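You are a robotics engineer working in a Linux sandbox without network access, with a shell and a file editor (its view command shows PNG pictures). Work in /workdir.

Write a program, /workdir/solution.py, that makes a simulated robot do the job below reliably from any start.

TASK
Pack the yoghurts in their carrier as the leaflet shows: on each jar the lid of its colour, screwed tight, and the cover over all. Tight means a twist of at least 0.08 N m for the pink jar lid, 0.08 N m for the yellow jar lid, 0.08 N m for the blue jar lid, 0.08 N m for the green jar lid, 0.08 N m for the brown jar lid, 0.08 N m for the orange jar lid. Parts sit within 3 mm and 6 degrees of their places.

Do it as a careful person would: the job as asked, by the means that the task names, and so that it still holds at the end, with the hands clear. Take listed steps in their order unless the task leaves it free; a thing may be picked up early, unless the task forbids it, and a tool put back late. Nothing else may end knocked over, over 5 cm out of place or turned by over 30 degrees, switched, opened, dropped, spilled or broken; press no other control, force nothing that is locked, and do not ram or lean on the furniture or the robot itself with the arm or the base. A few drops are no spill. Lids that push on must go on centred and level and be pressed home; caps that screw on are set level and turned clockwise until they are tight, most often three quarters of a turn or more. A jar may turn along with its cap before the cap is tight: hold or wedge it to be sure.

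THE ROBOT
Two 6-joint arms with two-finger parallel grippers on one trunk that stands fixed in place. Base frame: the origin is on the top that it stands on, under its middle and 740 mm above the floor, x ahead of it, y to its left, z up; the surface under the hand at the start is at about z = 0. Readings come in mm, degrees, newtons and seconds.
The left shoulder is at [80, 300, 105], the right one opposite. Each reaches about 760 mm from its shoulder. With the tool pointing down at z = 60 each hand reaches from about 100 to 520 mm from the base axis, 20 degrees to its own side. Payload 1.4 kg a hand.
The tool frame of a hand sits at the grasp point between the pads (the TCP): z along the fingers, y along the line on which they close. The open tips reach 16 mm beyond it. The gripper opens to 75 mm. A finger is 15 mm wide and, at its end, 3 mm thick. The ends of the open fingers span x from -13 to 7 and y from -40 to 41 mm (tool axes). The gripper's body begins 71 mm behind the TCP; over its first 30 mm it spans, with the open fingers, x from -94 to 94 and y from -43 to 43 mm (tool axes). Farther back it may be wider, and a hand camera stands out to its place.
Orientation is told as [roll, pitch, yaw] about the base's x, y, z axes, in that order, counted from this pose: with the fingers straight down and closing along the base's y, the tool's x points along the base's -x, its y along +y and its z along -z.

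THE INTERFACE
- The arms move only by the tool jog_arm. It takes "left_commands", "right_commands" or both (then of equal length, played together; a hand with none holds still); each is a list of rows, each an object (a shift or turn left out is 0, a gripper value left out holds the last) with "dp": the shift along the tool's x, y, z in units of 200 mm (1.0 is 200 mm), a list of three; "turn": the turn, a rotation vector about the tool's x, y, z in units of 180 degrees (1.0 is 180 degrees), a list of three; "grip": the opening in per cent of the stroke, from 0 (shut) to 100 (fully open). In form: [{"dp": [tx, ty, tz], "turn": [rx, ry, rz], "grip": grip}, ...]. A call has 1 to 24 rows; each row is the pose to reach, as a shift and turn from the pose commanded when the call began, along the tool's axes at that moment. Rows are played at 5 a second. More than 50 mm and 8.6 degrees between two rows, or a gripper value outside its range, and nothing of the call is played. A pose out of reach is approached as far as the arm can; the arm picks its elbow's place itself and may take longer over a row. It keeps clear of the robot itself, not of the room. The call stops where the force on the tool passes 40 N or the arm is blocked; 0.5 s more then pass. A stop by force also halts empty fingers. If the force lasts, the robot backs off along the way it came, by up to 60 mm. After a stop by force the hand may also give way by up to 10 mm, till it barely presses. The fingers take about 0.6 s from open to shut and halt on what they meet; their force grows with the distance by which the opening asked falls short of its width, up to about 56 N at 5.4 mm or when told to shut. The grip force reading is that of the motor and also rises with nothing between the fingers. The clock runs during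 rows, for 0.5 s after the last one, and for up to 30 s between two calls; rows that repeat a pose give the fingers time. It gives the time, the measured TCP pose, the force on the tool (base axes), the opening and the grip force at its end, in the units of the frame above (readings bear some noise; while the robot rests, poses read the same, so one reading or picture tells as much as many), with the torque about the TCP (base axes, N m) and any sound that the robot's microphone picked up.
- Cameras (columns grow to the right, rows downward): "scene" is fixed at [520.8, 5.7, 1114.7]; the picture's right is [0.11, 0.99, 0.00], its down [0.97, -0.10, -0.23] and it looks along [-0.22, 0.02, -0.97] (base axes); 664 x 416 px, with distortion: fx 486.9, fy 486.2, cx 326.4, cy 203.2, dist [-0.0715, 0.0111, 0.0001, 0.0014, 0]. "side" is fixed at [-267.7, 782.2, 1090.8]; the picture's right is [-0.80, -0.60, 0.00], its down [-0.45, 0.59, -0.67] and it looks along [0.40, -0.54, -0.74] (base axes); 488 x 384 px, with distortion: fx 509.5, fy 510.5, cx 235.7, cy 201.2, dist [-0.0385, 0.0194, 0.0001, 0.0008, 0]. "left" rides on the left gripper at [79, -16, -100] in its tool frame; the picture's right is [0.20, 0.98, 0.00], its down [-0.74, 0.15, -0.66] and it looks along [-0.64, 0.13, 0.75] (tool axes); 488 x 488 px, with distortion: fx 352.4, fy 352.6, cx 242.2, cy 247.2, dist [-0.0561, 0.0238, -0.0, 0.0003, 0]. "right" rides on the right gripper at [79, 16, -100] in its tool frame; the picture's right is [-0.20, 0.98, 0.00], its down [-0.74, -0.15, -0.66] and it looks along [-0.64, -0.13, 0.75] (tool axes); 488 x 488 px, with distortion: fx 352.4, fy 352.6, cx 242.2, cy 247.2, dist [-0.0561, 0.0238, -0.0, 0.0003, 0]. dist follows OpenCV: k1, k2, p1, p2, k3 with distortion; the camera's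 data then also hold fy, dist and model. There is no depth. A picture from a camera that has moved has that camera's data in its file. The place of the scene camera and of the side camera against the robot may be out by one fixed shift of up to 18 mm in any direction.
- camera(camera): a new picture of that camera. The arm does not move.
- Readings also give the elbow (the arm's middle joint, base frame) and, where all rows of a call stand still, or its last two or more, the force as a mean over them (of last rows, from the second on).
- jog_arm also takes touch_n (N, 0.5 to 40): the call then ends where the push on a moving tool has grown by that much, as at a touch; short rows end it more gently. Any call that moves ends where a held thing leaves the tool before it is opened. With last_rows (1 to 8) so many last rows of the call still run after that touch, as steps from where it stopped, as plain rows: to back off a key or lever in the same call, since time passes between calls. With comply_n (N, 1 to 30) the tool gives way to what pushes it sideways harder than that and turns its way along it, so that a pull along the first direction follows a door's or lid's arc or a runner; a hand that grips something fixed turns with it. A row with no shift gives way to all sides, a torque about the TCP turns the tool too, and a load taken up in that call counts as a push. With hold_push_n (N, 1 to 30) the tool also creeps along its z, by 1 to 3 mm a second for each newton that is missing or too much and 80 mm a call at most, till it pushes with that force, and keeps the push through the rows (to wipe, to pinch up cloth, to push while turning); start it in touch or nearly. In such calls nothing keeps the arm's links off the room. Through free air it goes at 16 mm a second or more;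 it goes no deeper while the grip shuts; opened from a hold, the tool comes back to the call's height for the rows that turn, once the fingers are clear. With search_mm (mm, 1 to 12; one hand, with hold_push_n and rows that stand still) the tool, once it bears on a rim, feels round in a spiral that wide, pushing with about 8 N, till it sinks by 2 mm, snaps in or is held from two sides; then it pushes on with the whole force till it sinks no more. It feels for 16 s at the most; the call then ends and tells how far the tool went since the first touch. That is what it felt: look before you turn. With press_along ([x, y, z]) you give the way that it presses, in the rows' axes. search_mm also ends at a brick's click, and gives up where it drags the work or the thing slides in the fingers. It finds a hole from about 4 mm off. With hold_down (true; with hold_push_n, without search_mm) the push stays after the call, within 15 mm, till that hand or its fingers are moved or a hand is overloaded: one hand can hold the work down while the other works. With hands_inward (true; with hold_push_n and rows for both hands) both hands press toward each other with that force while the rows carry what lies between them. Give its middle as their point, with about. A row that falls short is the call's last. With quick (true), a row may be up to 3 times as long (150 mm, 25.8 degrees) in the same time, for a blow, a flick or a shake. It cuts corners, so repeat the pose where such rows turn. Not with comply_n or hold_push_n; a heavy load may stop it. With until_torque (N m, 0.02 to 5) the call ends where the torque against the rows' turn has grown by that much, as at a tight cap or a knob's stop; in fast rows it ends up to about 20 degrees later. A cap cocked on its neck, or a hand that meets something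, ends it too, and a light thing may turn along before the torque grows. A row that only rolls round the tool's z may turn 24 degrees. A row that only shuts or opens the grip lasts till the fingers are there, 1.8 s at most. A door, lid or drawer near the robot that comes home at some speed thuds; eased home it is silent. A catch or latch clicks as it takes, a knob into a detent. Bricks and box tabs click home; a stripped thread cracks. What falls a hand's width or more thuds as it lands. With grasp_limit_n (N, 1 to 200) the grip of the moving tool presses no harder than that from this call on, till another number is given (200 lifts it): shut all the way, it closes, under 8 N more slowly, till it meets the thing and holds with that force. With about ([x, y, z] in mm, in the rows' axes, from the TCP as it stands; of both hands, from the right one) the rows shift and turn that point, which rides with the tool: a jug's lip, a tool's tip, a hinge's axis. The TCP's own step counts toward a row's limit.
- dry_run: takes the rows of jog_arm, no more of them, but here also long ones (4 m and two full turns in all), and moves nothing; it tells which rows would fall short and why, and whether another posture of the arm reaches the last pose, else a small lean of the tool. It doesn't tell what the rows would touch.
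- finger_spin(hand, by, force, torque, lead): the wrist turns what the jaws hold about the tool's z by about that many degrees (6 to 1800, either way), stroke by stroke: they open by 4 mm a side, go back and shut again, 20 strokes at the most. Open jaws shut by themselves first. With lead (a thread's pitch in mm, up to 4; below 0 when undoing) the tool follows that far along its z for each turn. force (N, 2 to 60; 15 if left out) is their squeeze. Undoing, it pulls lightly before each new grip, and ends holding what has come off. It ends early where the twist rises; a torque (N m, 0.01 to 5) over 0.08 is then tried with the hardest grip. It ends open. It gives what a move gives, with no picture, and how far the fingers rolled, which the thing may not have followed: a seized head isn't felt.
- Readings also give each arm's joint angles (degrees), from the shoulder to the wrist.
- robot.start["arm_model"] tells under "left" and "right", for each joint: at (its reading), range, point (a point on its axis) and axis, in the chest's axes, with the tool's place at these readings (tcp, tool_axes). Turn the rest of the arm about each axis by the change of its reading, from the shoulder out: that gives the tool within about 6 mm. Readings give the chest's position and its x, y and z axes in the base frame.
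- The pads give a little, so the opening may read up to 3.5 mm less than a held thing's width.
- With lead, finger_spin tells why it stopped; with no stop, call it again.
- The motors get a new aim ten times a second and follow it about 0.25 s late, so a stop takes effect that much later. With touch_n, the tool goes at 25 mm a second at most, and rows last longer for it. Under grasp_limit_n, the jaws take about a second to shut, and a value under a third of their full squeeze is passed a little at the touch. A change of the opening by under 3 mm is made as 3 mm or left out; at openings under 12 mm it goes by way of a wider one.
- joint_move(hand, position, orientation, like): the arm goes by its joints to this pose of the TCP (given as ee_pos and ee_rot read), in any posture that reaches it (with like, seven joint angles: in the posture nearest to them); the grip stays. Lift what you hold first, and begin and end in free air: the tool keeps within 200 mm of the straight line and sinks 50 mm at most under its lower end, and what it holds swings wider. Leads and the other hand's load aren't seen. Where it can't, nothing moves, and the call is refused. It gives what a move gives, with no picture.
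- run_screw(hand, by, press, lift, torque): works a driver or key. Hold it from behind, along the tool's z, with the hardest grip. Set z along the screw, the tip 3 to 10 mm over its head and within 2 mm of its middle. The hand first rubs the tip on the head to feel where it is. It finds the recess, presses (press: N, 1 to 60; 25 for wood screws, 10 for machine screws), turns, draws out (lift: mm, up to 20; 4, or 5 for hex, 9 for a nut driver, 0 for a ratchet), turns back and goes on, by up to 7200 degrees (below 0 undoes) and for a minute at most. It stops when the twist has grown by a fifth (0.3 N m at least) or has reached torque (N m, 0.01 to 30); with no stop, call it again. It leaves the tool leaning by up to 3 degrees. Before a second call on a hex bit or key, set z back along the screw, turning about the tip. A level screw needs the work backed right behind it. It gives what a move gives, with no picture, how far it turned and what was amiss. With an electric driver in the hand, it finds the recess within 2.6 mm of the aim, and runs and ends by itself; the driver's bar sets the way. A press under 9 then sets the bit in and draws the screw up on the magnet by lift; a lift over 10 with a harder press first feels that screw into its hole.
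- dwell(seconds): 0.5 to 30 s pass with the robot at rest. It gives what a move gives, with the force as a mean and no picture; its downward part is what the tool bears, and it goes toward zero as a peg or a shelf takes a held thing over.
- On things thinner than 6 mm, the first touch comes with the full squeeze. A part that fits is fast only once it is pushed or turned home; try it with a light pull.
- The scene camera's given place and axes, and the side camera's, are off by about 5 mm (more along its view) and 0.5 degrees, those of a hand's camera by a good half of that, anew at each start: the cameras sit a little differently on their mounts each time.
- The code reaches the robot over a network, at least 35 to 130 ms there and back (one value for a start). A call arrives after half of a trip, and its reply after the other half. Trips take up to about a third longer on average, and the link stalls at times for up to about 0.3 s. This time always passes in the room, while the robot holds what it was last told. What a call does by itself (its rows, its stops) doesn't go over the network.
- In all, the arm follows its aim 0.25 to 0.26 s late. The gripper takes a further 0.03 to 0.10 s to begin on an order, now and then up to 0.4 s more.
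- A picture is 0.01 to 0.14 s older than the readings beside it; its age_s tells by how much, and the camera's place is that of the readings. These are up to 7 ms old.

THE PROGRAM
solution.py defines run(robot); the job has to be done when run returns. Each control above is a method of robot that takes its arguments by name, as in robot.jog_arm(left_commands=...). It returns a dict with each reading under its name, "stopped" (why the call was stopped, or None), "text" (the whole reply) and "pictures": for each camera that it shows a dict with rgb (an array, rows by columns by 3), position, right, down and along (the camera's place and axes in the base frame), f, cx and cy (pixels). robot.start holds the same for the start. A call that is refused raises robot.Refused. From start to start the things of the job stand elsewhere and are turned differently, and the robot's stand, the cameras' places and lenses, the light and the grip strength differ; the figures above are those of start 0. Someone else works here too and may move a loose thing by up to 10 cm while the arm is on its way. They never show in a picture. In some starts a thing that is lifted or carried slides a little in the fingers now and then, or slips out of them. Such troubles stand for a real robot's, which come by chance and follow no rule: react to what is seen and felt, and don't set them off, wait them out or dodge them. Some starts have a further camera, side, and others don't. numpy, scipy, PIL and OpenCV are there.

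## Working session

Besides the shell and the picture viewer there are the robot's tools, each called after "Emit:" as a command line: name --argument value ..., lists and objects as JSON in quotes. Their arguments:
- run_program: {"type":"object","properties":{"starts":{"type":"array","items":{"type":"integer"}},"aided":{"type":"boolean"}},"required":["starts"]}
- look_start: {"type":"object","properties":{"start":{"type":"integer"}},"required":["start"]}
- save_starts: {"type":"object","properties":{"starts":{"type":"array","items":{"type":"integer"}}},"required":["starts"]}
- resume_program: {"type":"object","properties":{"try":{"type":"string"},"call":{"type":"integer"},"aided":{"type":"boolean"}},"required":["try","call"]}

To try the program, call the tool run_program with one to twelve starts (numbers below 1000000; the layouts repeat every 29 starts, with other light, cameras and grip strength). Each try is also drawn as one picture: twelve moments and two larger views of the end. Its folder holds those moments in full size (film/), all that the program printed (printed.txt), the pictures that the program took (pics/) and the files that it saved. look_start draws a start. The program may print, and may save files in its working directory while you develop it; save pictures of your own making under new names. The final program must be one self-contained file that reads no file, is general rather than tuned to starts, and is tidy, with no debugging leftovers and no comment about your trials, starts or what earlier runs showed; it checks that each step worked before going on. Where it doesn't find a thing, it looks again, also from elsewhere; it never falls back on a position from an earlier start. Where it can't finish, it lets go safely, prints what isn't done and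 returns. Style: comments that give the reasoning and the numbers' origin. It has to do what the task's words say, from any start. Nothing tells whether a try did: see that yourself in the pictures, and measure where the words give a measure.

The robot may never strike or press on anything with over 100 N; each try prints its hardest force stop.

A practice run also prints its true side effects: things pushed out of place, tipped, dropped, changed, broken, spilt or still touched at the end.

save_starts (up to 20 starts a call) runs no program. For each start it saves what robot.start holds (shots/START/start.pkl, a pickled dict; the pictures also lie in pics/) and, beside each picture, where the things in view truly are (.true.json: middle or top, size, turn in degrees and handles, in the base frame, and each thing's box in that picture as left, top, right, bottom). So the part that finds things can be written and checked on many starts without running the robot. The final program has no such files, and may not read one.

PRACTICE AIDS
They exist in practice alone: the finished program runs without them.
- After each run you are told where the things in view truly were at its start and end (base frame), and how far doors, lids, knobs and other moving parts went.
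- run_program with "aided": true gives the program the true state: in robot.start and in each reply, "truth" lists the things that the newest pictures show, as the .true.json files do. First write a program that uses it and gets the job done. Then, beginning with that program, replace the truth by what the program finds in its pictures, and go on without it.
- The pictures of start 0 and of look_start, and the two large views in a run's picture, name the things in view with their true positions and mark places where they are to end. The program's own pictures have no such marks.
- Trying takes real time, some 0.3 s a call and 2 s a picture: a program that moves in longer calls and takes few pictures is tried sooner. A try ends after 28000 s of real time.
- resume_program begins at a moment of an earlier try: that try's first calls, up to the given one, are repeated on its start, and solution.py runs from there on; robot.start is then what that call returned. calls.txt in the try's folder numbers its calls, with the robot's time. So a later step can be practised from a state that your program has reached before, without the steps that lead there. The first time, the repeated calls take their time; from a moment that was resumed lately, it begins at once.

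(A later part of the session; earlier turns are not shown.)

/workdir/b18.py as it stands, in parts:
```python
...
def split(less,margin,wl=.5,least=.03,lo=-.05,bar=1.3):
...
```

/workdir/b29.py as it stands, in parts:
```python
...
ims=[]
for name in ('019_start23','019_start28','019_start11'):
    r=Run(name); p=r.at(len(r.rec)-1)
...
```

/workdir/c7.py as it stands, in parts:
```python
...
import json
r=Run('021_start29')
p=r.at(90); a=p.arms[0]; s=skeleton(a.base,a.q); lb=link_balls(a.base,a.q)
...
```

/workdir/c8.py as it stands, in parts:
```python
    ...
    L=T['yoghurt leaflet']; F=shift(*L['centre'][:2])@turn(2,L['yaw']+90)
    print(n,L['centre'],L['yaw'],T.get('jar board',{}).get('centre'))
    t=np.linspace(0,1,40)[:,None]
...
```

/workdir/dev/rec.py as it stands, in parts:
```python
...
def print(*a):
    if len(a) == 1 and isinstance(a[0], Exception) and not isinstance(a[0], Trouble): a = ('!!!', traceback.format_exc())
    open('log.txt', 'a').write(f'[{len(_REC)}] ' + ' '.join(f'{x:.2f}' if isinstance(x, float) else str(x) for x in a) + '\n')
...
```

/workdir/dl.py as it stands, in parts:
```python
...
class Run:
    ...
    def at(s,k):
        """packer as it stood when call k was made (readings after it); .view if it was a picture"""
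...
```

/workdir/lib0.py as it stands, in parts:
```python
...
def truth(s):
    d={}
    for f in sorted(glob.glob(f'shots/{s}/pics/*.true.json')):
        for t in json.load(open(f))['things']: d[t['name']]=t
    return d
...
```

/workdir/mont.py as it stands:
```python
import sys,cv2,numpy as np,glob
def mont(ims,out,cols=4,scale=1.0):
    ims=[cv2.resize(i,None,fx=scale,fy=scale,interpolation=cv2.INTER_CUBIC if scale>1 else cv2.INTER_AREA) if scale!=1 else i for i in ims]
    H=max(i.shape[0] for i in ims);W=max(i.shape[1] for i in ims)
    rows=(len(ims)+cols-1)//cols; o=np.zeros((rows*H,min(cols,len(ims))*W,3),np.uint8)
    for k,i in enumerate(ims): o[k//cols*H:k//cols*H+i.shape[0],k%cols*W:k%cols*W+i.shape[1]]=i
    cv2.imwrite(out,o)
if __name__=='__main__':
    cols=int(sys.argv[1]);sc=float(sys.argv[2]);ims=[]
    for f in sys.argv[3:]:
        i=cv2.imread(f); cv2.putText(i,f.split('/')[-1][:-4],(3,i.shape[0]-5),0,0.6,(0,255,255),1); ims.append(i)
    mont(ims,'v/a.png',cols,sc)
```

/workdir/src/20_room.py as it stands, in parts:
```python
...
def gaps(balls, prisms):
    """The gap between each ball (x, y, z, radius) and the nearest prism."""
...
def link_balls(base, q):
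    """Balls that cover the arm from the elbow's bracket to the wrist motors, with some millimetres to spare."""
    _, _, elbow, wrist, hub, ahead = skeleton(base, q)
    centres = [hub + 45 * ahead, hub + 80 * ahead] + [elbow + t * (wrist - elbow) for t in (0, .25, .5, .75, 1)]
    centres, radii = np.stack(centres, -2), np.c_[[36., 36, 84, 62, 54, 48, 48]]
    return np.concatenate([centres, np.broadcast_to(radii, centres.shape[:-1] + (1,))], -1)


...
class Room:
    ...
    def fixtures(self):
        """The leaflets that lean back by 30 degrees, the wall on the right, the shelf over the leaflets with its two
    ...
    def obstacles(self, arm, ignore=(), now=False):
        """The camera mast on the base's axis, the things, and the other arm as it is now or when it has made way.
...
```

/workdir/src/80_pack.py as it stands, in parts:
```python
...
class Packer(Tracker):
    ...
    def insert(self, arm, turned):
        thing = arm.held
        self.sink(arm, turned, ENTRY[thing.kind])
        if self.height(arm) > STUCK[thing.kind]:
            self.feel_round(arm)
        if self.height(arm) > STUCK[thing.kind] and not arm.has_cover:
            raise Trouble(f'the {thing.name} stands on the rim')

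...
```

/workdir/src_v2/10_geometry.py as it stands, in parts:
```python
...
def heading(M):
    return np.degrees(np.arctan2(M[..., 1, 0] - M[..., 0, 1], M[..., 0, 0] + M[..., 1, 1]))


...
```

View /workdir/runs/022_start51/film.png

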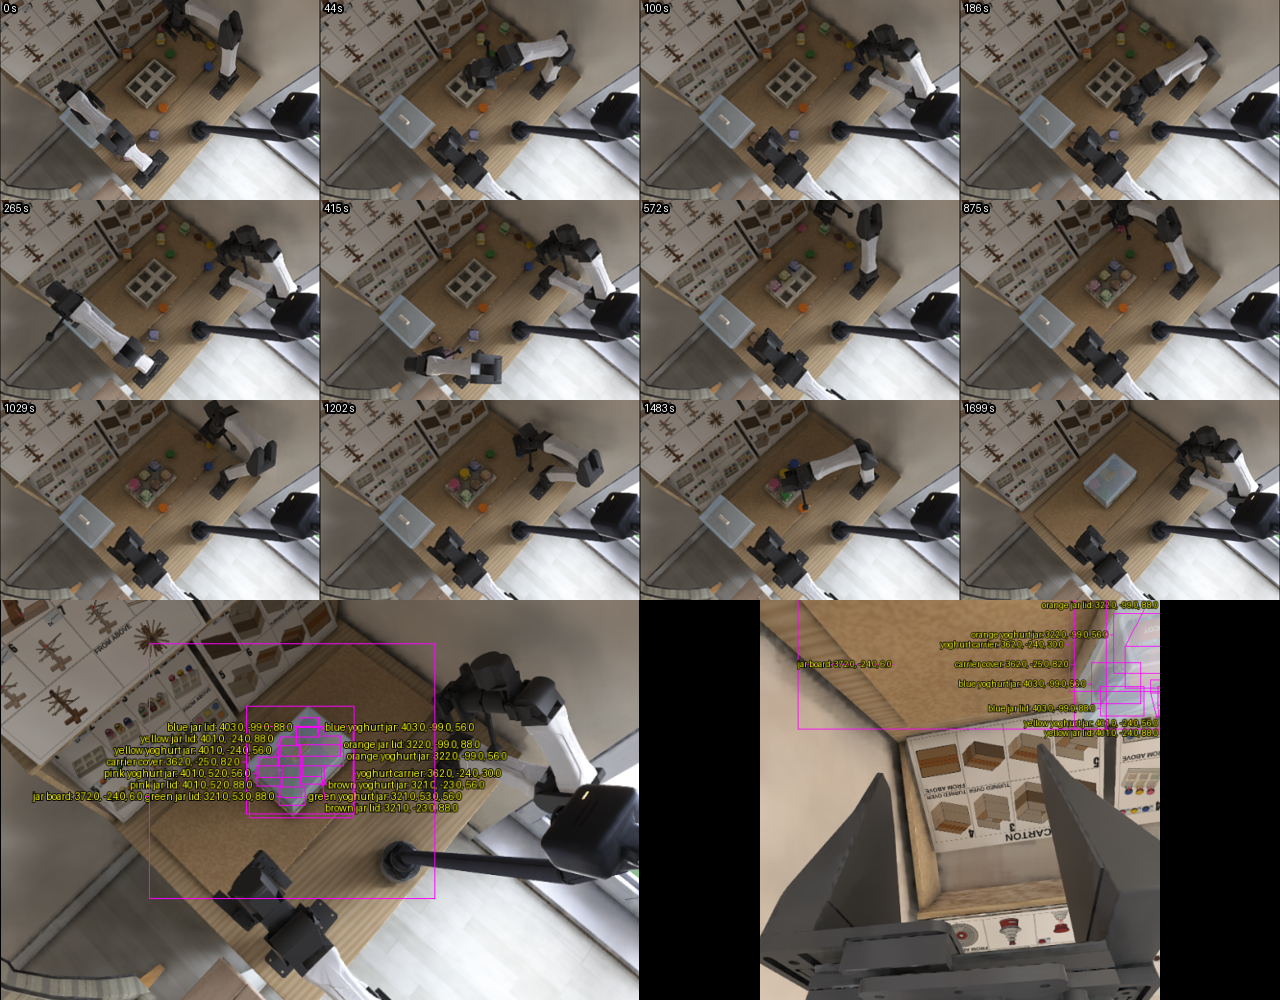

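```bash
cd /workdir && cat > /tmp/a.py <<'E'
import sys; sys.path.insert(0,'/workdir')
from dl import *
import glob
def rep(name,ks):
    r=Run(name)
    for k in ks:
        p=r.at(k)
        for a in p.arms:
            t=r.rec[k].get('reply',{}).get('text','')
            if a.name+' forearm' in t:
                lb=link_balls(a.base,a.q)
                fx=p.room.fixtures()
                print(name,k,a.name,'q',a.q,'off',a.offsets,'base',a.base,[l for l in t.split('\n') if 'leant' in l])
                print('  wall',p.room.wall[:3,3],heading(p.room.wall),'board',p.room.board[:3,3],heading(p.room.board))
                print('  elbow',lb[2],'gap by ball',gaps(lb,fx),'obst',gaps(lb,p.room.obstacles(a,now=True)))
                print('  truth board',p.truth.get('jar board'))
rep('022_start51',[653,654])
rep('021_start29',range(88,95))
rep('019_start28',range(376,393))
E
python3 /tmp/a.py; cat src/55_table.py
```

```text
022_start51 653 right q [ 40.42 -41.14 126.29  61.77   5.29  74.81] off [-0.09  0.21 -0.43 -8.25 -1.01 -0.14] base [  20.45 -299.69  111.4 ] ['the right forearm leant on something, up to 101 N']
  wall [ 370.77 -528.01    0.  ] 0.0 board [370.77 -26.01   6.  ] -0.5
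  elbow [ -96.54 -399.33  310.22   84.  ] gap by ball [30. 30. 30. 30. 30. 30. 30.] obst [30. 30. 30. 30. 30. 30. 30.]
  truth board {'name': 'jar board', 'centre': [372.0, -24.0, 6.0], 'size': [800.0, 340.0, 12.0], 'yaw': -90.0, 'tilt': 0, 'foot_top_z': [0.0, 12.0]}
022_start51 654 right q [ 40.75 -40.93 126.45  61.77   4.75  74.12] off [-0.09  0.21 -0.43 -8.25 -1.01 -0.14] base [  20.45 -299.69  111.4 ] ['the right forearm leant on something, up to 42 N']
  wall [ 370.77 -528.01    0.  ] 0.0 board [370.77 -26.01   6.  ] -0.5
  elbow [ -95.43 -399.52  310.85   84.  ] gap by ball [30. 30. 30. 30. 30. 30. 30.] obst [30. 30. 30. 30. 30. 30. 30.]
  truth board {'name': 'jar board', 'centre': [372.0, -24.0, 6.0], 'size': [800.0, 340.0, 12.0], 'yaw': -90.0, 'tilt': 0, 'foot_top_z': [0.0, 12.0]}
021_start29 90 left q [ 70.28  10.83 146.11  53.15 -54.52  56.03] off [ 0.18  0.79 -0.38  1.24 -0.83  1.03] base [ 60.67 301.01 107.05] ['the left forearm leant on something, up to 26 N']
  wall [ 367.24 -452.97    0.  ] 0.0 board [367.24  27.03   6.  ] -0.5
  elbow [ 84.16 366.53 366.35  84.  ] gap by ball [ -8.17 -25.72  30.    30.    30.    30.    30.  ] obst [30. 30. 30. 30. 30. 30. 30.]
  truth board {'name': 'jar board', 'centre': [372.0, 26.0, 6.0], 'size': [800.0, 340.0, 12.0], 'yaw': -90.0, 'tilt': 0, 'foot_top_z': [0.0, 12.0]}
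021_start29 91 left q [ 70.35  10.04 145.92  53.81 -54.42  56.03] off [ 0.18  0.79 -0.38  1.24 -0.83  1.03] base [ 60.67 301.01 107.05] ['the left forearm leant on something, up to 27 N']
  wall [ 367.24 -452.97    0.  ] 0.0 board [367.24  27.03   6.  ] -0.5
  elbow [ 82.87 363.21 367.    84.  ] gap by ball [ -4.89 -22.27  30.    30.    30.    30.    30.  ] obst [30. 30. 30. 30. 30. 30. 30.]
  truth board {'name': 'jar board', 'centre': [372.0, 26.0, 6.0], 'size': [800.0, 340.0, 12.0], 'yaw': -90.0, 'tilt': 0, 'foot_top_z': [0.0, 12.0]}
021_start29 92 left q [ 70.21   9.95 145.95  53.82 -54.44  56.09] off [ 0.18  0.79 -0.38  1.24 -0.83  1.03] base [ 60.67 301.01 107.05] ['the left forearm leant on something, up to 4 N']
  wall [ 367.24 -452.97    0.  ] 0.0 board [367.24  27.03   6.  ] -0.5
  elbow [ 82.89 362.78 367.07  84.  ] gap by ball [ -4.66 -22.01  30.    30.    30.    30.    30.  ] obst [30. 30. 30. 30. 30. 30. 30.]
  truth board {'name': 'jar board', 'centre': [372.0, 26.0, 6.0], 'size': [800.0, 340.0, 12.0], 'yaw': -90.0, 'tilt': 0, 'foot_top_z': [0.0, 12.0]}
019_start28 376 right q [ 42.36 -30.17 132.03  71.07   4.4   82.77] off [-0.48  0.9  -1.02 -1.43  0.8   0.57] base [  47.22 -301.33  107.  ] ['the right forearm leant on something, up to 21 N']
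  wall [ 375.49 -449.99    0.  ] 2.0 board [375.  38.   6.] 0.0
  elbow [ -36.05 -377.26  335.23   84.  ] gap by ball [30.   30.    3.05 30.   30.   30.   30.  ] obst [30. 30. 30. 30. 30. 30. 30.]
  truth board {'name': 'jar board', 'centre': [380.0, 38.0, 6.0], 'size': [800.0, 340.0, 12.0], 'yaw': -90.0, 'tilt': 0, 'foot_top_z': [0.0, 12.0]}
019_start28 377 right q [ 41.4  -29.82 121.79  81.13   4.42  83.95] off [-0.48  0.9  -1.02 -1.43  0.8   0.57] base [  47.22 -301.33  107.  ] ['the right forearm leant on something, up to 6 N']
  wall [ 375.49 -449.99    0.  ] 2.0 board [375.  38.   6.] 0.0
  elbow [ -36.25 -374.91  336.05   84.  ] gap by ball [30.   30.    5.41 30.   30.   30.   30.  ] obst [30. 30. 30. 30. 30. 30. 30.]
  truth board {'name': 'jar board', 'centre': [380.0, 38.0, 6.0], 'size': [800.0, 340.0, 12.0], 'yaw': -90.0, 'tilt': 0, 'foot_top_z': [0.0, 12.0]}
019_start28 383 right q [ 22.31 -40.65 140.83  67.65  18.39 109.42] off [-0.48  0.9  -1.02 -1.43  0.8   0.57] base [  47.22 -301.33  107.  ] ['the right forearm leant on something, up to 6 N']
  wall [ 375.49 -449.99    0.  ] 2.0 board [375.  38.   6.] 0.0
  elbow [ -93.39 -359.01  307.29   84.  ] gap by ball [30.   30.   23.29 30.   30.   30.   30.  ] obst [30. 30. 30. 30. 30. 30. 30.]
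  truth board {'name': 'jar board', 'centre': [380.0, 38.0, 6.0], 'size': [800.0, 340.0, 12.0], 'yaw': -90.0, 'tilt': 0, 'foot_top_z': [0.0, 12.0]}
019_start28 388 right q [ 29.13 -37.74 152.2   50.44  17.76 101.6 ] off [-0.48  0.9  -1.02 -1.43  0.8   0.57] base [  47.22 -301.33  107.  ] ['the right forearm leant on something, up to 11 N']
  wall [ 375.49 -449.99    0.  ] 2.0 board [375.  38.   6.] 0.0
  elbow [ -76.47 -370.26  315.76   84.  ] gap by ball [30.   30.   11.46 30.   30.   30.   30.  ] obst [30. 30. 30. 30. 30. 30. 30.]
  truth board {'name': 'jar board', 'centre': [380.0, 38.0, 6.0], 'size': [800.0, 340.0, 12.0], 'yaw': -90.0, 'tilt': 0, 'foot_top_z': [0.0, 12.0]}
019_start28 389 right q [ 29.88 -37.67 152.62  50.33  17.74 101.55] off [-0.48  0.9  -1.02 -1.43  0.8   0.57] base [  47.22 -301.33  107.  ] ['the right forearm leant on something, up to 8 N']
  wall [ 375.49 -449.99    0.  ] 2.0 board [375.  38.   6.] 0.0
  elbow [ -75.33 -371.73  315.97   84.  ] gap by ball [30.   30.    9.95 30.   30.   30.   30.  ] obst [30. 30. 30. 30. 30. 30. 30.]
  truth board {'name': 'jar board', 'centre': [380.0, 38.0, 6.0], 'size': [800.0, 340.0, 12.0], 'yaw': -90.0, 'tilt': 0, 'foot_top_z': [0.0, 12.0]}
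019_start28 390 right q [ 29.8  -37.66 150.47  53.65  17.81 101.79] off [-0.48  0.9  -1.02 -1.43  0.8   0.57] base [  47.22 -301.33  107.  ] ['the right forearm leant on something, up to 8 N']
  wall [ 375.49 -449.99    0.  ] 2.0 board [375.  38.   6.] 0.0
  elbow [ -75.39 -371.55  316.     84.  ] gap by ball [30.   30.   10.12 30.   30.   30.   30.  ] obst [30. 30. 30. 30. 30. 30. 30.]
  truth board {'name': 'jar board', 'centre': [380.0, 38.0, 6.0], 'size': [800.0, 340.0, 12.0], 'yaw': -90.0, 'tilt': 0, 'foot_top_z': [0.0, 12.0]}
019_start28 391 right q [ 23.3  -40.65 142.1   66.61  18.93 108.62] off [-0.48  0.9  -1.02 -1.43  0.8   0.57] base [  47.22 -301.33  107.  ] ['the right forearm leant on something, up to 8 N']
  wall [ 375.49 -449.99    0.  ] 2.0 board [375.  38.   6.] 0.0
  elbow [ -92.38 -361.46  307.28   84.  ] gap by ball [30.   30.   20.81 30.   30.   30.   30.  ] obst [30. 30. 30. 30. 30. 30. 30.]
  truth board {'name': 'jar board', 'centre': [380.0, 38.0, 6.0], 'size': [800.0, 340.0, 12.0], 'yaw': -90.0, 'tilt': 0, 'foot_top_z': [0.0, 12.0]}


# ---------------------------------------------------------------- seeing the board, the leaflets, the wall and the cover

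class Mosaic:
    """A level grid over the table, on which all views are laid over each other."""

    def __init__(self, z, cell):
        self.corner, self.cell = np.array([60., -600.]), cell
        x, y = np.meshgrid(np.arange(60, 720, cell), np.arange(-600, 600, cell), indexing='ij')
        self.points = np.stack([x, y, np.full_like(x, z)], -1)

    def layers(self, views, image):
        """For each view its image on the grid, NaN where it shows nothing."""
        layers = []
        for view in views:
            pixels = view.project(self.points)
            shows = (sample(view.free, pixels) > .9) & (norm(self.points - view.at[:3, 3]) < 560)
            layers.append(np.where(shows, sample(image(view), pixels), np.nan))
        return np.array(layers, np.float32)

    def read(self, values, points):
        return sample(values, (points[..., 1::-1] - self.corner[::-1]) / self.cell)


def quantile(layers, share):
    """The quantile of the layers that show each cell."""
    count = np.isfinite(layers).sum(0)
    return np.take_along_axis(np.sort(layers, 0), (np.maximum(count - 1, 0) * share + .5).astype(int)[None], 0)[0]


def see_board(views):
    """Cork and table have one colour, but the board's rim is a line on which all views agree, and the table's grain
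    runs from side to side while the cork has none."""
    mosaic = Mosaic(2 * BOARD_HALF[2], 2.5)
    layers = mosaic.layers(views, lambda view: view.lightness)
    wood = (quantile(mosaic.layers(views, lambda view: view.blueness), .5) < -.1).astype(np.uint8)
    wood = cv2.erode(wood, np.ones((5, 5)))     # the leaflets' feet are such lines too, but white on one side
    slopes = [wood * np.nan_to_num(np.minimum(abs(quantile(np.gradient(layers, axis=k), .5)), .15)) for k in (1, 2)]
    across, along = (cv2.blur(np.minimum(slope, .06) ** 2, (9, 3)) for slope in slopes)
    grain = wood * ((across - along) / (across + along + 1e-4) - .4)
    offsets, fits = np.arange(-160, 161), []
    for yaw in np.arange(-10, 10.1, .5):
        frame, score, middle = shift(370, 0, BOARD_HALF[2]) @ turn(2, yaw), 0, np.zeros(3)
        for k, weight in (0, .1), (1, .05):
            points = np.zeros((2, len(offsets), 100, 3))
            points[..., k] = (offsets + [[-BOARD_HALF[k]], [BOARD_HALF[k]]])[..., None]
            points[..., 1 - k] = np.linspace(-.9, .9, 100) * BOARD_HALF[1 - k]
            rims, grains = (mosaic.read(image, carry(frame, points)).mean(2) for image in (slopes[k], grain))
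            fit = np.sqrt(rims).sum(0)          # both rims must show
            fit += weight * sum(np.sign(d) * np.roll(grains[0] - grains[1], d) for d in (-18, -8, 8, 18))
            score, middle[k] = score + fit.max(), offsets[fit.argmax()]
        fits.append((score, frame @ shift(*middle)))
    return max(fits, key=lambda fit: fit[0])[1]


def see_fixtures(views, board):
    """The feet of the two leaflets and of the wall: lines beyond the board at which the wood ends. Between the table
    and the wall there is a gap of some 15 mm. The lines are square to each other, so all three tell the wall's way."""
    mosaic = Mosaic(0, 2.5)
    blueness = np.clip(quantile(mosaic.layers(views, lambda view: view.blueness), .3), -.35, -.1)

    def foot(start, outward, half, most_yaw):
        gone, yaw = combinations(np.arange(0, 170, 2), np.arange(-most_yaw, most_yaw + .1))
        frames = pose(rot(2, yaw), start + gone[:, None] * outward)
        line = np.outer(np.linspace(-half, half, 60), np.cross(UP, outward))
        steps = sum(np.sign(d) * mosaic.read(blueness, carry(frames, line + d * outward)) for d in (-15, -4, 4, 15))
        return frames[np.argmax(np.nan_to_num(steps).mean(1))]

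    x, y = board[:2, 3]
    ahead, right = np.array([1., 0, 0]), np.array([0., -1, 0])
    leaflets = [foot(np.array([x + BOARD_HALF[0], y + side, 0]), ahead, 190, 6) for side in (-220, 220)]
    wall = foot(np.array([x, y - BOARD_HALF[1], 0]), right, 200, 3)
    return leaflets, pose(rot(2, np.median([heading(line) for line in (*leaflets, wall)])), wall[:3, 3] + 14 * right)


def box_silhouette(box, at, view, spacing):
    """Points on the edges of a box that bound it in the view, their directions, and the way to its middle."""
    camera, parts = carry(inv(at @ box.at), view.at[None, :3, 3])[0], []
    for axis, first, second in itertools.product(range(3), (-1, 1), (-1, 1)):
        i, j = (axis + 1) % 3, (axis + 2) % 3
        if (first * camera[i] > box.half[i]) != (second * camera[j] > box.half[j]):
            points = np.zeros((max(int(2 * box.half[axis] / spacing), 2), 3))
            points[:, axis] = np.linspace(3 - box.half[axis], box.half[axis] - 3, len(points))
            points[:, i], points[:, j] = first * box.half[i], second * box.half[j]
            parts.append((carry(box.at, points), np.tile(np.eye(3)[axis], (len(points), 1)), -unit(points)))
    return map(np.concatenate, zip(*parts))


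def bar_edges(at, view, weight):
    creamy = view.cached('creamy', lambda: view.lightness - 2 * view.blueness)
    return Edges(*box_silhouette(COVER_BAR, at, view, 4), creamy, .06, weight)


def cover_outline(at, view):
    """The cover is a clear blue box with a white bar on top."""
    return [Edges(*box_silhouette(COVER_BODY, at, view, 7), view.blueness, .03), bar_edges(at, view, .7)]


def hovering_outline(carrier):
    """In front of the carrier, the step from wood to white could pass for the cover's edge. So there only what is
    bluer than white counts. The cover's rounded edges make it look a millimetre smaller all round."""
    def outline(at, view):
        points, along, inward = box_silhouette(Prism(COVER_BODY.at, COVER_BODY.half - (1, 1, .2)), at, view, 7)
        over = hidden(view, view.on_level(view.project(carry(at, points)), 0), [Prism(carrier, CARRIER_HALF + 7)])
        bluer = view.cached('bluer', lambda: np.clip(view.blueness, -.05, .15))
        return [Edges(points[over], along[over], inward[over], bluer, .02, .5),
                Edges(points[~over], along[~over], inward[~over], view.blueness, .03), bar_edges(at, view, 1.3)]
    return outline


def level_prior(degrees):
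    return lambda poses: np.degrees(poses[:, :2, 2]) / degrees


def fit_cover(guess, views, reaches=(10, 7, 4, 2.5, 1.5), prisms=()):
    """The share of the cover's outline that is there, and its pose."""
    at, support = snap(guess, views, cover_outline, reaches, level_prior(1.5), prisms)
    on_steps, seen = support.sum(0)
    return on_steps / (seen + 15), at


def see_cover(views, room, carrier):
    """At the level of its top the cover is bluish in every view, and what lies round it is not."""
    mosaic = Mosaic(78, 5.)
    blue = (np.clip(quantile(mosaic.layers(views, lambda view: view.blueness), .25), -.3, 0) + .15) / .15
    blue[Prism(carrier, CARRIER_HALF + (0, 0, 60)).distance(mosaic.points) < 0] = -.5
    below = mosaic.points.reshape(-1, 3) * (1, 1, 0)
    blue[Prism(room.board, BOARD_HALF + (40, 30, 20)).distance(below).reshape(blue.shape) > 0] = 0      # floor, wall
    blue = np.nan_to_num(blue)
    grid = np.stack(np.meshgrid(*[np.arange(-34, 35) * mosaic.cell] * 2, indexing='ij'), -1)
    guesses = []
    for yaw in range(-180, 0, 4):
        outside = (abs(grid @ rot(2, yaw)[:2, :2]) - COVER_HALF[:2]).max(-1)
        match = cv2.filter2D(blue, -1, np.select([outside < -25, outside < 0, outside < 20], [.4, 1, -1.], 0),
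                             borderType=cv2.BORDER_CONSTANT)
        guesses.append((match.max(), yaw, below[match.argmax()]))
    fits, tried = [], []
    for _, yaw, middle in sorted(guesses, key=lambda guess: -guess[0]):
        if len(tried) < 8 and all(abs(wrap(yaw - other, 180)) > 10 for other in tried):
            tried.append(yaw)
            guess = shift(*middle[:2], 2 * BOARD_HALF[2] + COVER_HALF[2]) @ turn(2, yaw)
            shown = [sample(view.free, view.project(carry(guess, TOP_RIM[0]))).mean() * sharpness(view, middle)
                     for view in views]
            fits.append(fit_cover(guess, [views[k] for k in np.argsort(shown)[-5:]], (16, 10, 7, 4, 2.5, 1.5)))
    return max(fits, key=lambda fit: fit[0])
```

```bash
cd /workdir && cat src/70_look.py; cat src/45_carrier.py
```

```text
# ---------------------------------------------------------------- moving about and looking

class Observer:
    """Moves the arms through free air and keeps the room up to date with what their cameras see."""

    def __init__(self, robot):
        self.link, self.room = Link(robot), Room()
        self.arms = self.room.arms = [Arm(self.link, 'left'), Arm(self.link, 'right')]
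        self.carrier, self.cover = Thing('carrier'), Thing('cover')
        self.jars = {colour: Thing('jar', colour) for colour in POCKETS}
        self.lids = {colour: Thing('lid', colour) for colour in POCKETS}
        self.room.things = [self.carrier, self.cover, *self.jars.values(), *self.lids.values()]
        self.lens = {}                          # for each arm a view that stands for any taken with open fingers
        self.sightings, self.watched_from = [], []

    def free_arms(self):
        return [arm for arm in self.arms if not arm.held]

    def shoot(self, arm):
        picture = self.link.call('camera', camera=arm.name)['pictures'][arm.name]
        blockers = [prism for other in self.arms for prism in (other.trunk(other.q) if other is arm else other.prisms(other.q))]
        view = View(arm, picture, blockers)
        self.notice(view)
        return view

    def travel(self, arm, q, opening=None):
        """Takes an arm to these joint angles, after the other one has made way."""
        for other in self.arms:
            if other is not arm:
                self.park(other)
        self.move(arm, q, opening)

    def move(self, arm, q, opening=None):
        if np.isnan(q).any():
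            raise Trouble(f'a pose is out of the {arm.name} arm\'s reach')
        path = route(self.room, arm, arm.clamp(q), max(arm.width, opening or 0))
        if path is None:
            raise Trouble(f'the {arm.name} arm has no free way')
        arm.follow(path[1:], 30. if arm.held else 40., opening)
        arm.find_aim()

    def park(self, arm):
        if not arm.parked and not arm.has_cover:
            self.move(arm, PARKED)

    def viewpoints(self, arm, targets, distances):
        """Joint angles from which the arm can safely look at one of the targets, with a cost for each."""
        q = arm.solve(np.concatenate([sweet_poses(arm, target, distances) for target in targets]))
        q = q[arm.slack(q) > 1]
        q = q[altitude(arm, q) > SAFE_HEIGHT]
        gap = self.room.clearance(arm, q, FULL_OPENING)
        return q[gap > 14], (crowding(gap, AMPLE) + .3 * crowding(arm.slack(q), 8))[gap > 14]

    def in_sight(self, arm, q, points, ignore=()):
        """For each row of joint angles and each point: whether it would show, and the way from it to the camera."""
        lens = self.lens[arm]
        tool, shoulder, elbow = skeleton(arm.base, q)[:3]
        camera = tool @ lens.eye
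        roomy = lens.cached('roomy', lambda: cv2.erode(lens.free, np.ones((21, 21))))
        shows = sample(roomy, lens.pixels(carry(inv(camera), points))) > .5
        way = camera[:, None, :3, 3] - points
        row, point = np.nonzero(shows)
        steps = np.minimum([20, 40, 65, 95, 130, 170, 220, 280], norm(way[row, point])[:, None])
        probes = points[point, None] + unit(way[row, point])[:, None] * steps[..., None]
        offset, upper = probes - shoulder[row, None], unit(elbow - shoulder)[row, None]
        along = np.clip((offset * upper).sum(-1, keepdims=True), 0, UPPER_ARM)
        balls = np.concatenate([probes, np.zeros(probes.shape[:-1] + (1,))], -1)
        clear = gaps(balls, self.room.obstacles(arm, ignore) + arm.pedestal()) > 6
        shows[row, point] = (clear & (norm(offset - along * upper) > 55)).all(1)
        return shows, way

    def look_from(self, arm, q, cost):
        """A view from the cheapest of these joint angles that the arm can get to."""
        for k in np.argsort(cost)[:4]:
            try:
                self.travel(arm, q[k], FULL_OPENING)
            except Trouble as trouble:
                print(trouble)
                continue
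            return self.shoot(arm)
        return None

    def wake(self):
        """The hands start just over the things, so they first rise."""
        for arm in self.arms:
            self.lens[arm] = self.shoot(arm)
            arm.follow([arm.q + [0, -14, 0, 0, 0, 0]], opening=FULL_OPENING)
            arm.find_aim()

    def note_carrier(self, view, search=True):
        at = see_carrier(view, self.carrier.at, search=search) if view else None
        if at is not None:
            self.sightings.append((view, inv(view.at) @ at))
            self.carrier.at = at
        return at is not None

    def recalibrate(self, views=()):
        self.carrier.at = calibrate(self.arms, self.sightings)
        for arm in self.arms:
            arm.landmark = self.carrier.at
        for view in (*self.lens.values(), *views):
            view.update()

    def find_carrier(self, arm):
        for x, y in (360, 30), (470, 60), (340, -130), (340, 190), (240, 20), (480, -150), (480, 220):
            q, cost = self.viewpoints(arm, [(x, y, 48)], (320, 380))
            slant = angle_between(arm.forward(q)[:, :3, 3] - (x, y, 48), UP)
            if self.note_carrier(self.look_from(arm, q, cost + (slant / 25) ** 2 + (norm(q - arm.q) / 150) ** 2)):
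                return True
        return False

    def calibrate_on_carrier(self):
        """Views of the carrier with the wrist turned every way tell the joints' offsets from the camera's."""
        views = []
        for arm in self.arms:
            if self.carrier.at is None and not self.find_carrier(arm):
                continue
            for lean, roll, distance, slant in ((0, 0, 300, 36), (0, 85, 230, 24), (35, 30, 220, 45),
                                                (0, 0, 220, 60), (-35, -30, 220, 45), (0, -85, 230, 24)):
                top = carry(self.carrier.at, CARRIER_TOP * UP[None])
                q, cost = self.viewpoints(arm, top, (200, 230, 260, 300, 360))
                way = (arm.forward(q) @ told_eye(arm.side))[:, :3, 3] - top
                cost += (((q[:, 4] - lean) / 14) ** 2 + ((q[:, 5] - roll) / 30) ** 2 +
                         ((norm(way) - distance) / 60) ** 2 + ((angle_between(way, UP) - slant) / 20) ** 2)
                views.append(self.look_from(arm, q, cost))
                if not self.note_carrier(views[-1]):
                    self.find_carrier(arm)
        if len(self.sightings) < 4:
            raise Trouble('the carrier was not found')
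        views = [view for view in views if view]
        self.recalibrate(views)
        return views

    def sweep(self, cells, looks=1.6, earlier=()):
        """Takes a few views in which each of the cells shows about so many times, and yields them one by one."""
        def worth(arm, q):
            shows, way = self.in_sight(arm, q, cells)
            slant = np.interp(angle_between(way, UP), (10, 28, 48, 68), (.4, 1, 1, 0))      # bands show from the side
            return shows * np.minimum(1, 340 / norm(way)) ** 2 * slant

        need = np.full(len(cells), looks)
        for view in earlier:
            need -= .5 * worth(view.arm, (view.q_read + view.arm.offsets)[None])[0]
        random, pool = np.random.default_rng(len(self.sightings) + int(self.link.readings['time'])), []
        for arm in self.free_arms():
            own = cells[norm((cells - arm.base)[:, :2]) < 620]
            if len(own):
                targets = own[random.permutation(len(own))[:40]]
                q, cost = self.viewpoints(arm, targets, (220, 290, 350, 410))
                picked = random.permutation(len(q))[:900]
                pool += zip([arm] * len(picked), q[picked], 1 / (1 + .3 * cost[picked]), worth(arm, q[picked]))
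        chosen = []
        while pool and len(chosen) < 20:
            need = np.maximum(need, 0)
            gains = [share * (np.minimum(seen, need) * need).sum() for _, _, share, seen in pool]
            if max(gains) < min(2.5, .1 * len(cells)):
                break
            chosen.append(pool.pop(int(np.argmax(gains))))
            need -= chosen[-1][3]
        for arm in sorted(self.arms, key=lambda a: -abs(a.q - PARKED).max()):
            todo = [q for owner, q, _, _ in chosen if owner is arm]
            while todo:
                q = todo.pop(int(np.argmin([norm(q - arm.q) for q in todo])))
                view = self.look_from(arm, q[None], [0])
                if view:
                    yield view

    def table_cells(self):
        x, y = combinations(np.arange(90, 601, 42.5), np.arange(-420, 461, 40))
        return np.c_[x, y, np.full(len(x), 25.)]


# ---------------------------------------------------------------- the carrier, and calibration on it
# Measured in pictures: a 224 x 152 top with six square pockets, on a base that is 6 mm wider all round.

POCKET_HALF, POCKET_FLOOR, LEDGE = 26.1, -12., 8.
CARRIER_TOP = np.array([112., 76., 18.])
# The leaflet's "from above" picture: pink, yellow, blue in the far row, green, brown, orange in the near one.
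POCKETS = {'pink': (-76, 40), 'yellow': (0, 40), 'blue': (76, 40),
           'green': (-76, -40), 'brown': (0, -40), 'orange': (76, -40)}
POCKET_RIMS = [np.concatenate(part) for part in
               zip(*(rectangle(POCKET_HALF, POCKET_HALF, CARRIER_TOP[2], 8, middle) for middle in POCKETS.values()))]
TOP_RIM = rectangle(*CARRIER_TOP, 12)
CARRIER_Z = 2 * BOARD_HALF[2] + CARRIER_HALF[2]


def facing(at, view, points, normals):
    """The cosine between each normal and the way to the camera."""
    return (unit(carry(inv(at), view.at[None, :3, 3]) - points) * normals).sum(-1)


def carrier_outline(at, view):
    points, normals = POCKET_RIMS
    edges = [Edges(points, np.cross(normals, UP), normals, view.lightness, .035)]
    points, normals = TOP_RIM
    edges.append(Edges(points, np.cross(normals, UP), -normals, view.lightness, .035))
    return edges


def carrier_guesses(view, count):
    """Poses at which the picture, flattened onto the level of the carrier's top, looks most like that top."""
    cell, half = 5., 28
    x, y = np.meshgrid(np.arange(40, 760, cell), np.arange(-520, 520, cell), indexing='ij')
    pixels = view.project(np.stack([x, y, np.full_like(x, CARRIER_Z + CARRIER_TOP[2])], -1))
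    free = (sample(view.free, pixels) > .5).astype(np.float32)
    flat = sample(cv2.GaussianBlur(view.lightness, (0, 0), 2), pixels) * free
    grid = np.stack(np.meshgrid(*[np.arange(-half, half + 1) * cell] * 2, indexing='ij'), -1)
    guesses = []
    for yaw in np.arange(-160, 20, 6):
        u, v = np.moveaxis(abs(grid @ rot(2, yaw)[:2, :2]), -1, 0)
        inside = ((u < 112) & (v < 76)).astype(np.float32)
        white = inside * ~((abs(wrap(u, 76)) < 25) & (abs(v - 40) < 25))
        area, bright, total, on_white, squares = (
            cv2.filter2D(image, -1, kernel, borderType=cv2.BORDER_CONSTANT) for image, kernel in
            ((free, inside), (free, white), (flat, inside), (flat, white), (flat * flat, inside)))
        area = np.maximum(area, 1)
        spread = np.maximum(squares - total ** 2 / area, 0) + .005 * area
        match = (on_white - total * bright / area) / np.sqrt(spread * np.maximum(bright - bright ** 2 / area, 1))
        match *= np.sqrt(area / inside.sum())
        peaks = np.argwhere((match == cv2.dilate(match, np.ones((9, 9)))) & (match > .25))
        guesses += [(match[i, j], x[i, j], y[i, j], yaw) for i, j in peaks]
    chosen = []
    for guess in sorted(guesses, reverse=True):
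        if len(chosen) < count and all(np.hypot(guess[1] - c[1], guess[2] - c[2]) > 20 or
                                       abs(wrap(guess[3] - c[3], 180)) > 8 for c in chosen):
            chosen.append(guess)
    return [shift(x, y, CARRIER_Z) @ turn(2, yaw) for _, x, y, yaw in chosen]


def see_carrier(view, expected=None, search=True, prisms=lambda at: (), outline=carrier_outline):
    """The carrier's pose as this view shows it, or None."""
    def lying_flat(poses):
        return np.c_[np.degrees(poses[:, :2, 2]) / 3, (poses[:, 2, 3] - CARRIER_Z) / 8] * view.arm.mount.any()

    def fit(guess, reaches):
        at, support = snap(guess, [view], outline, reaches, lying_flat, prisms(guess))
        on_steps, seen = support[0]
        plausible = tilt(at) < 12 and abs(at[2, 3] - CARRIER_Z) < 45 and on_steps > max(40, .6 * seen)
        return (3 * on_steps - 2 * seen, at) if plausible else (-np.inf, None)

    if expected is not None:
        at = fit(expected, (5, 3, 1.5, 1, 1))[1]
        if at is not None or not search:
            return at
    guesses = carrier_guesses(view, 8)
    if expected is not None:
        guesses += [expected @ shift(x, y) for x, y in zip(*combinations((-18, 0, 18), (-18, 0, 18)))]
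        guesses = [at @ turn(2, 180 * np.round(heading(inv(at) @ expected) / 180)) for at in guesses]
    fits = [fit(guess, (16, 12, 8, 5, 3, 1.5, 1)) for guess in guesses]
    return max(fits, key=lambda f: f[0], default=(0, None))[1]


def white_of(sightings):
    """The log of the colour of the carrier's white top in these views."""
    strip = np.array([(x, 0, CARRIER_TOP[2]) for x in range(-100, 101, 10)])
    colours = np.concatenate([sample(view.rgb, pixels)[sample(view.free, pixels) > .9]
                              for view, at in sightings for pixels in [view.pixels(carry(at, strip))]]) + 4.
    return np.median(np.log(colours / colours[:, 1:2]), 0)


def errors_of(arm, z):
    """An arm's joint offsets, camera mount and base for 15 numbers given in standard deviations.

    The spreads were measured: most of the error lies in the wrist, and whatever the offsets are, the tool's place
    reads about right in the posture in which the arm starts."""
    offsets = z[:6] * (.7, .6, .7, 3, 1.5, 2.2)
    mount = z[6:12] * (2.5, 2.5, 2.5, .3, .3, .3)
    moved = forward(arm.told_base, arm.first_q + offsets) - forward(arm.told_base, arm.first_q)
    return offsets, mount, arm.told_base - moved[:3, 3] + (-2.5, -1.5, 0) + 2 * z[12:]


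def calibrate(arms, sightings):
    """Finds each arm's errors from views of the carrier, and gives the carrier's last pose.

    A sighting is a view with the carrier's pose in its camera's frame. All must put the carrier at one place, or at
    two if it was moved in between."""
    noise = np.array([.5, .5, .5, .15, .15, .15])
    seen = np.array([at for _, at in sightings])
    rough = np.array([view.at for view, _ in sightings]) @ seen
    halves = np.round((heading(rough) - heading(rough[-1])) / 180)      # the carrier looks the same both ways round
    seen, rough = seen @ turn(2, 180 * halves), rough @ turn(2, 180 * halves)
    q_read = np.array([view.q_read for view, _ in sightings])
    owner = np.array([arms.index(view.arm) for view, _ in sightings])

    def solve(first_after):
        def places(z):
            return np.array([shift(*rough[k, :2, 3], CARRIER_Z) @ turn(2, heading(rough[k])) @
                             twist(part * [30, 30, .6, .4, .4, 5]) for k, part in ((0, z[30:36]), (-1, z[36:]))])

        def residuals(z):
            miss = inv(places(z))[(np.arange(len(seen)) >= first_after).astype(int)]
            for k, arm in enumerate(arms):
                offsets, mount, base = errors_of(arm, z[15 * k:15 * k + 15])
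                own = owner == k
                miss[own] = (miss[own] @ forward(base, q_read[own] + offsets) @ twist(mount) @
                             told_eye(arm.side) @ seen[own])
            turns = Rotation.from_matrix(miss[:, :3, :3]).as_rotvec(degrees=True)
            return np.r_[(np.c_[miss[:, :3, 3], turns] / noise).ravel(), z]

        rough_fit = least_squares(residuals, np.zeros(42), loss='soft_l1', f_scale=3, max_nfev=15)
        fit = least_squares(residuals, rough_fit.x, loss='cauchy', f_scale=3, max_nfev=15)
        return fit.cost + (15 if first_after else 0), fit.x, places(fit.x)[1]

    best = solve(0)
    if best[0] > 15 + 5 * len(seen):            # noise alone costs about 3 a view
        best = min([best] + [solve(k) for k in range(1, len(seen))], key=lambda fit: fit[0])
    for k, arm in enumerate(arms):
        arm.offsets, arm.mount, arm.base = errors_of(arm, best[1][15 * k:15 * k + 15])
        if k in owner:
            arm.white = white_of([sighting for sighting in sightings if sighting[0].arm is arm])
    return best[2]
```

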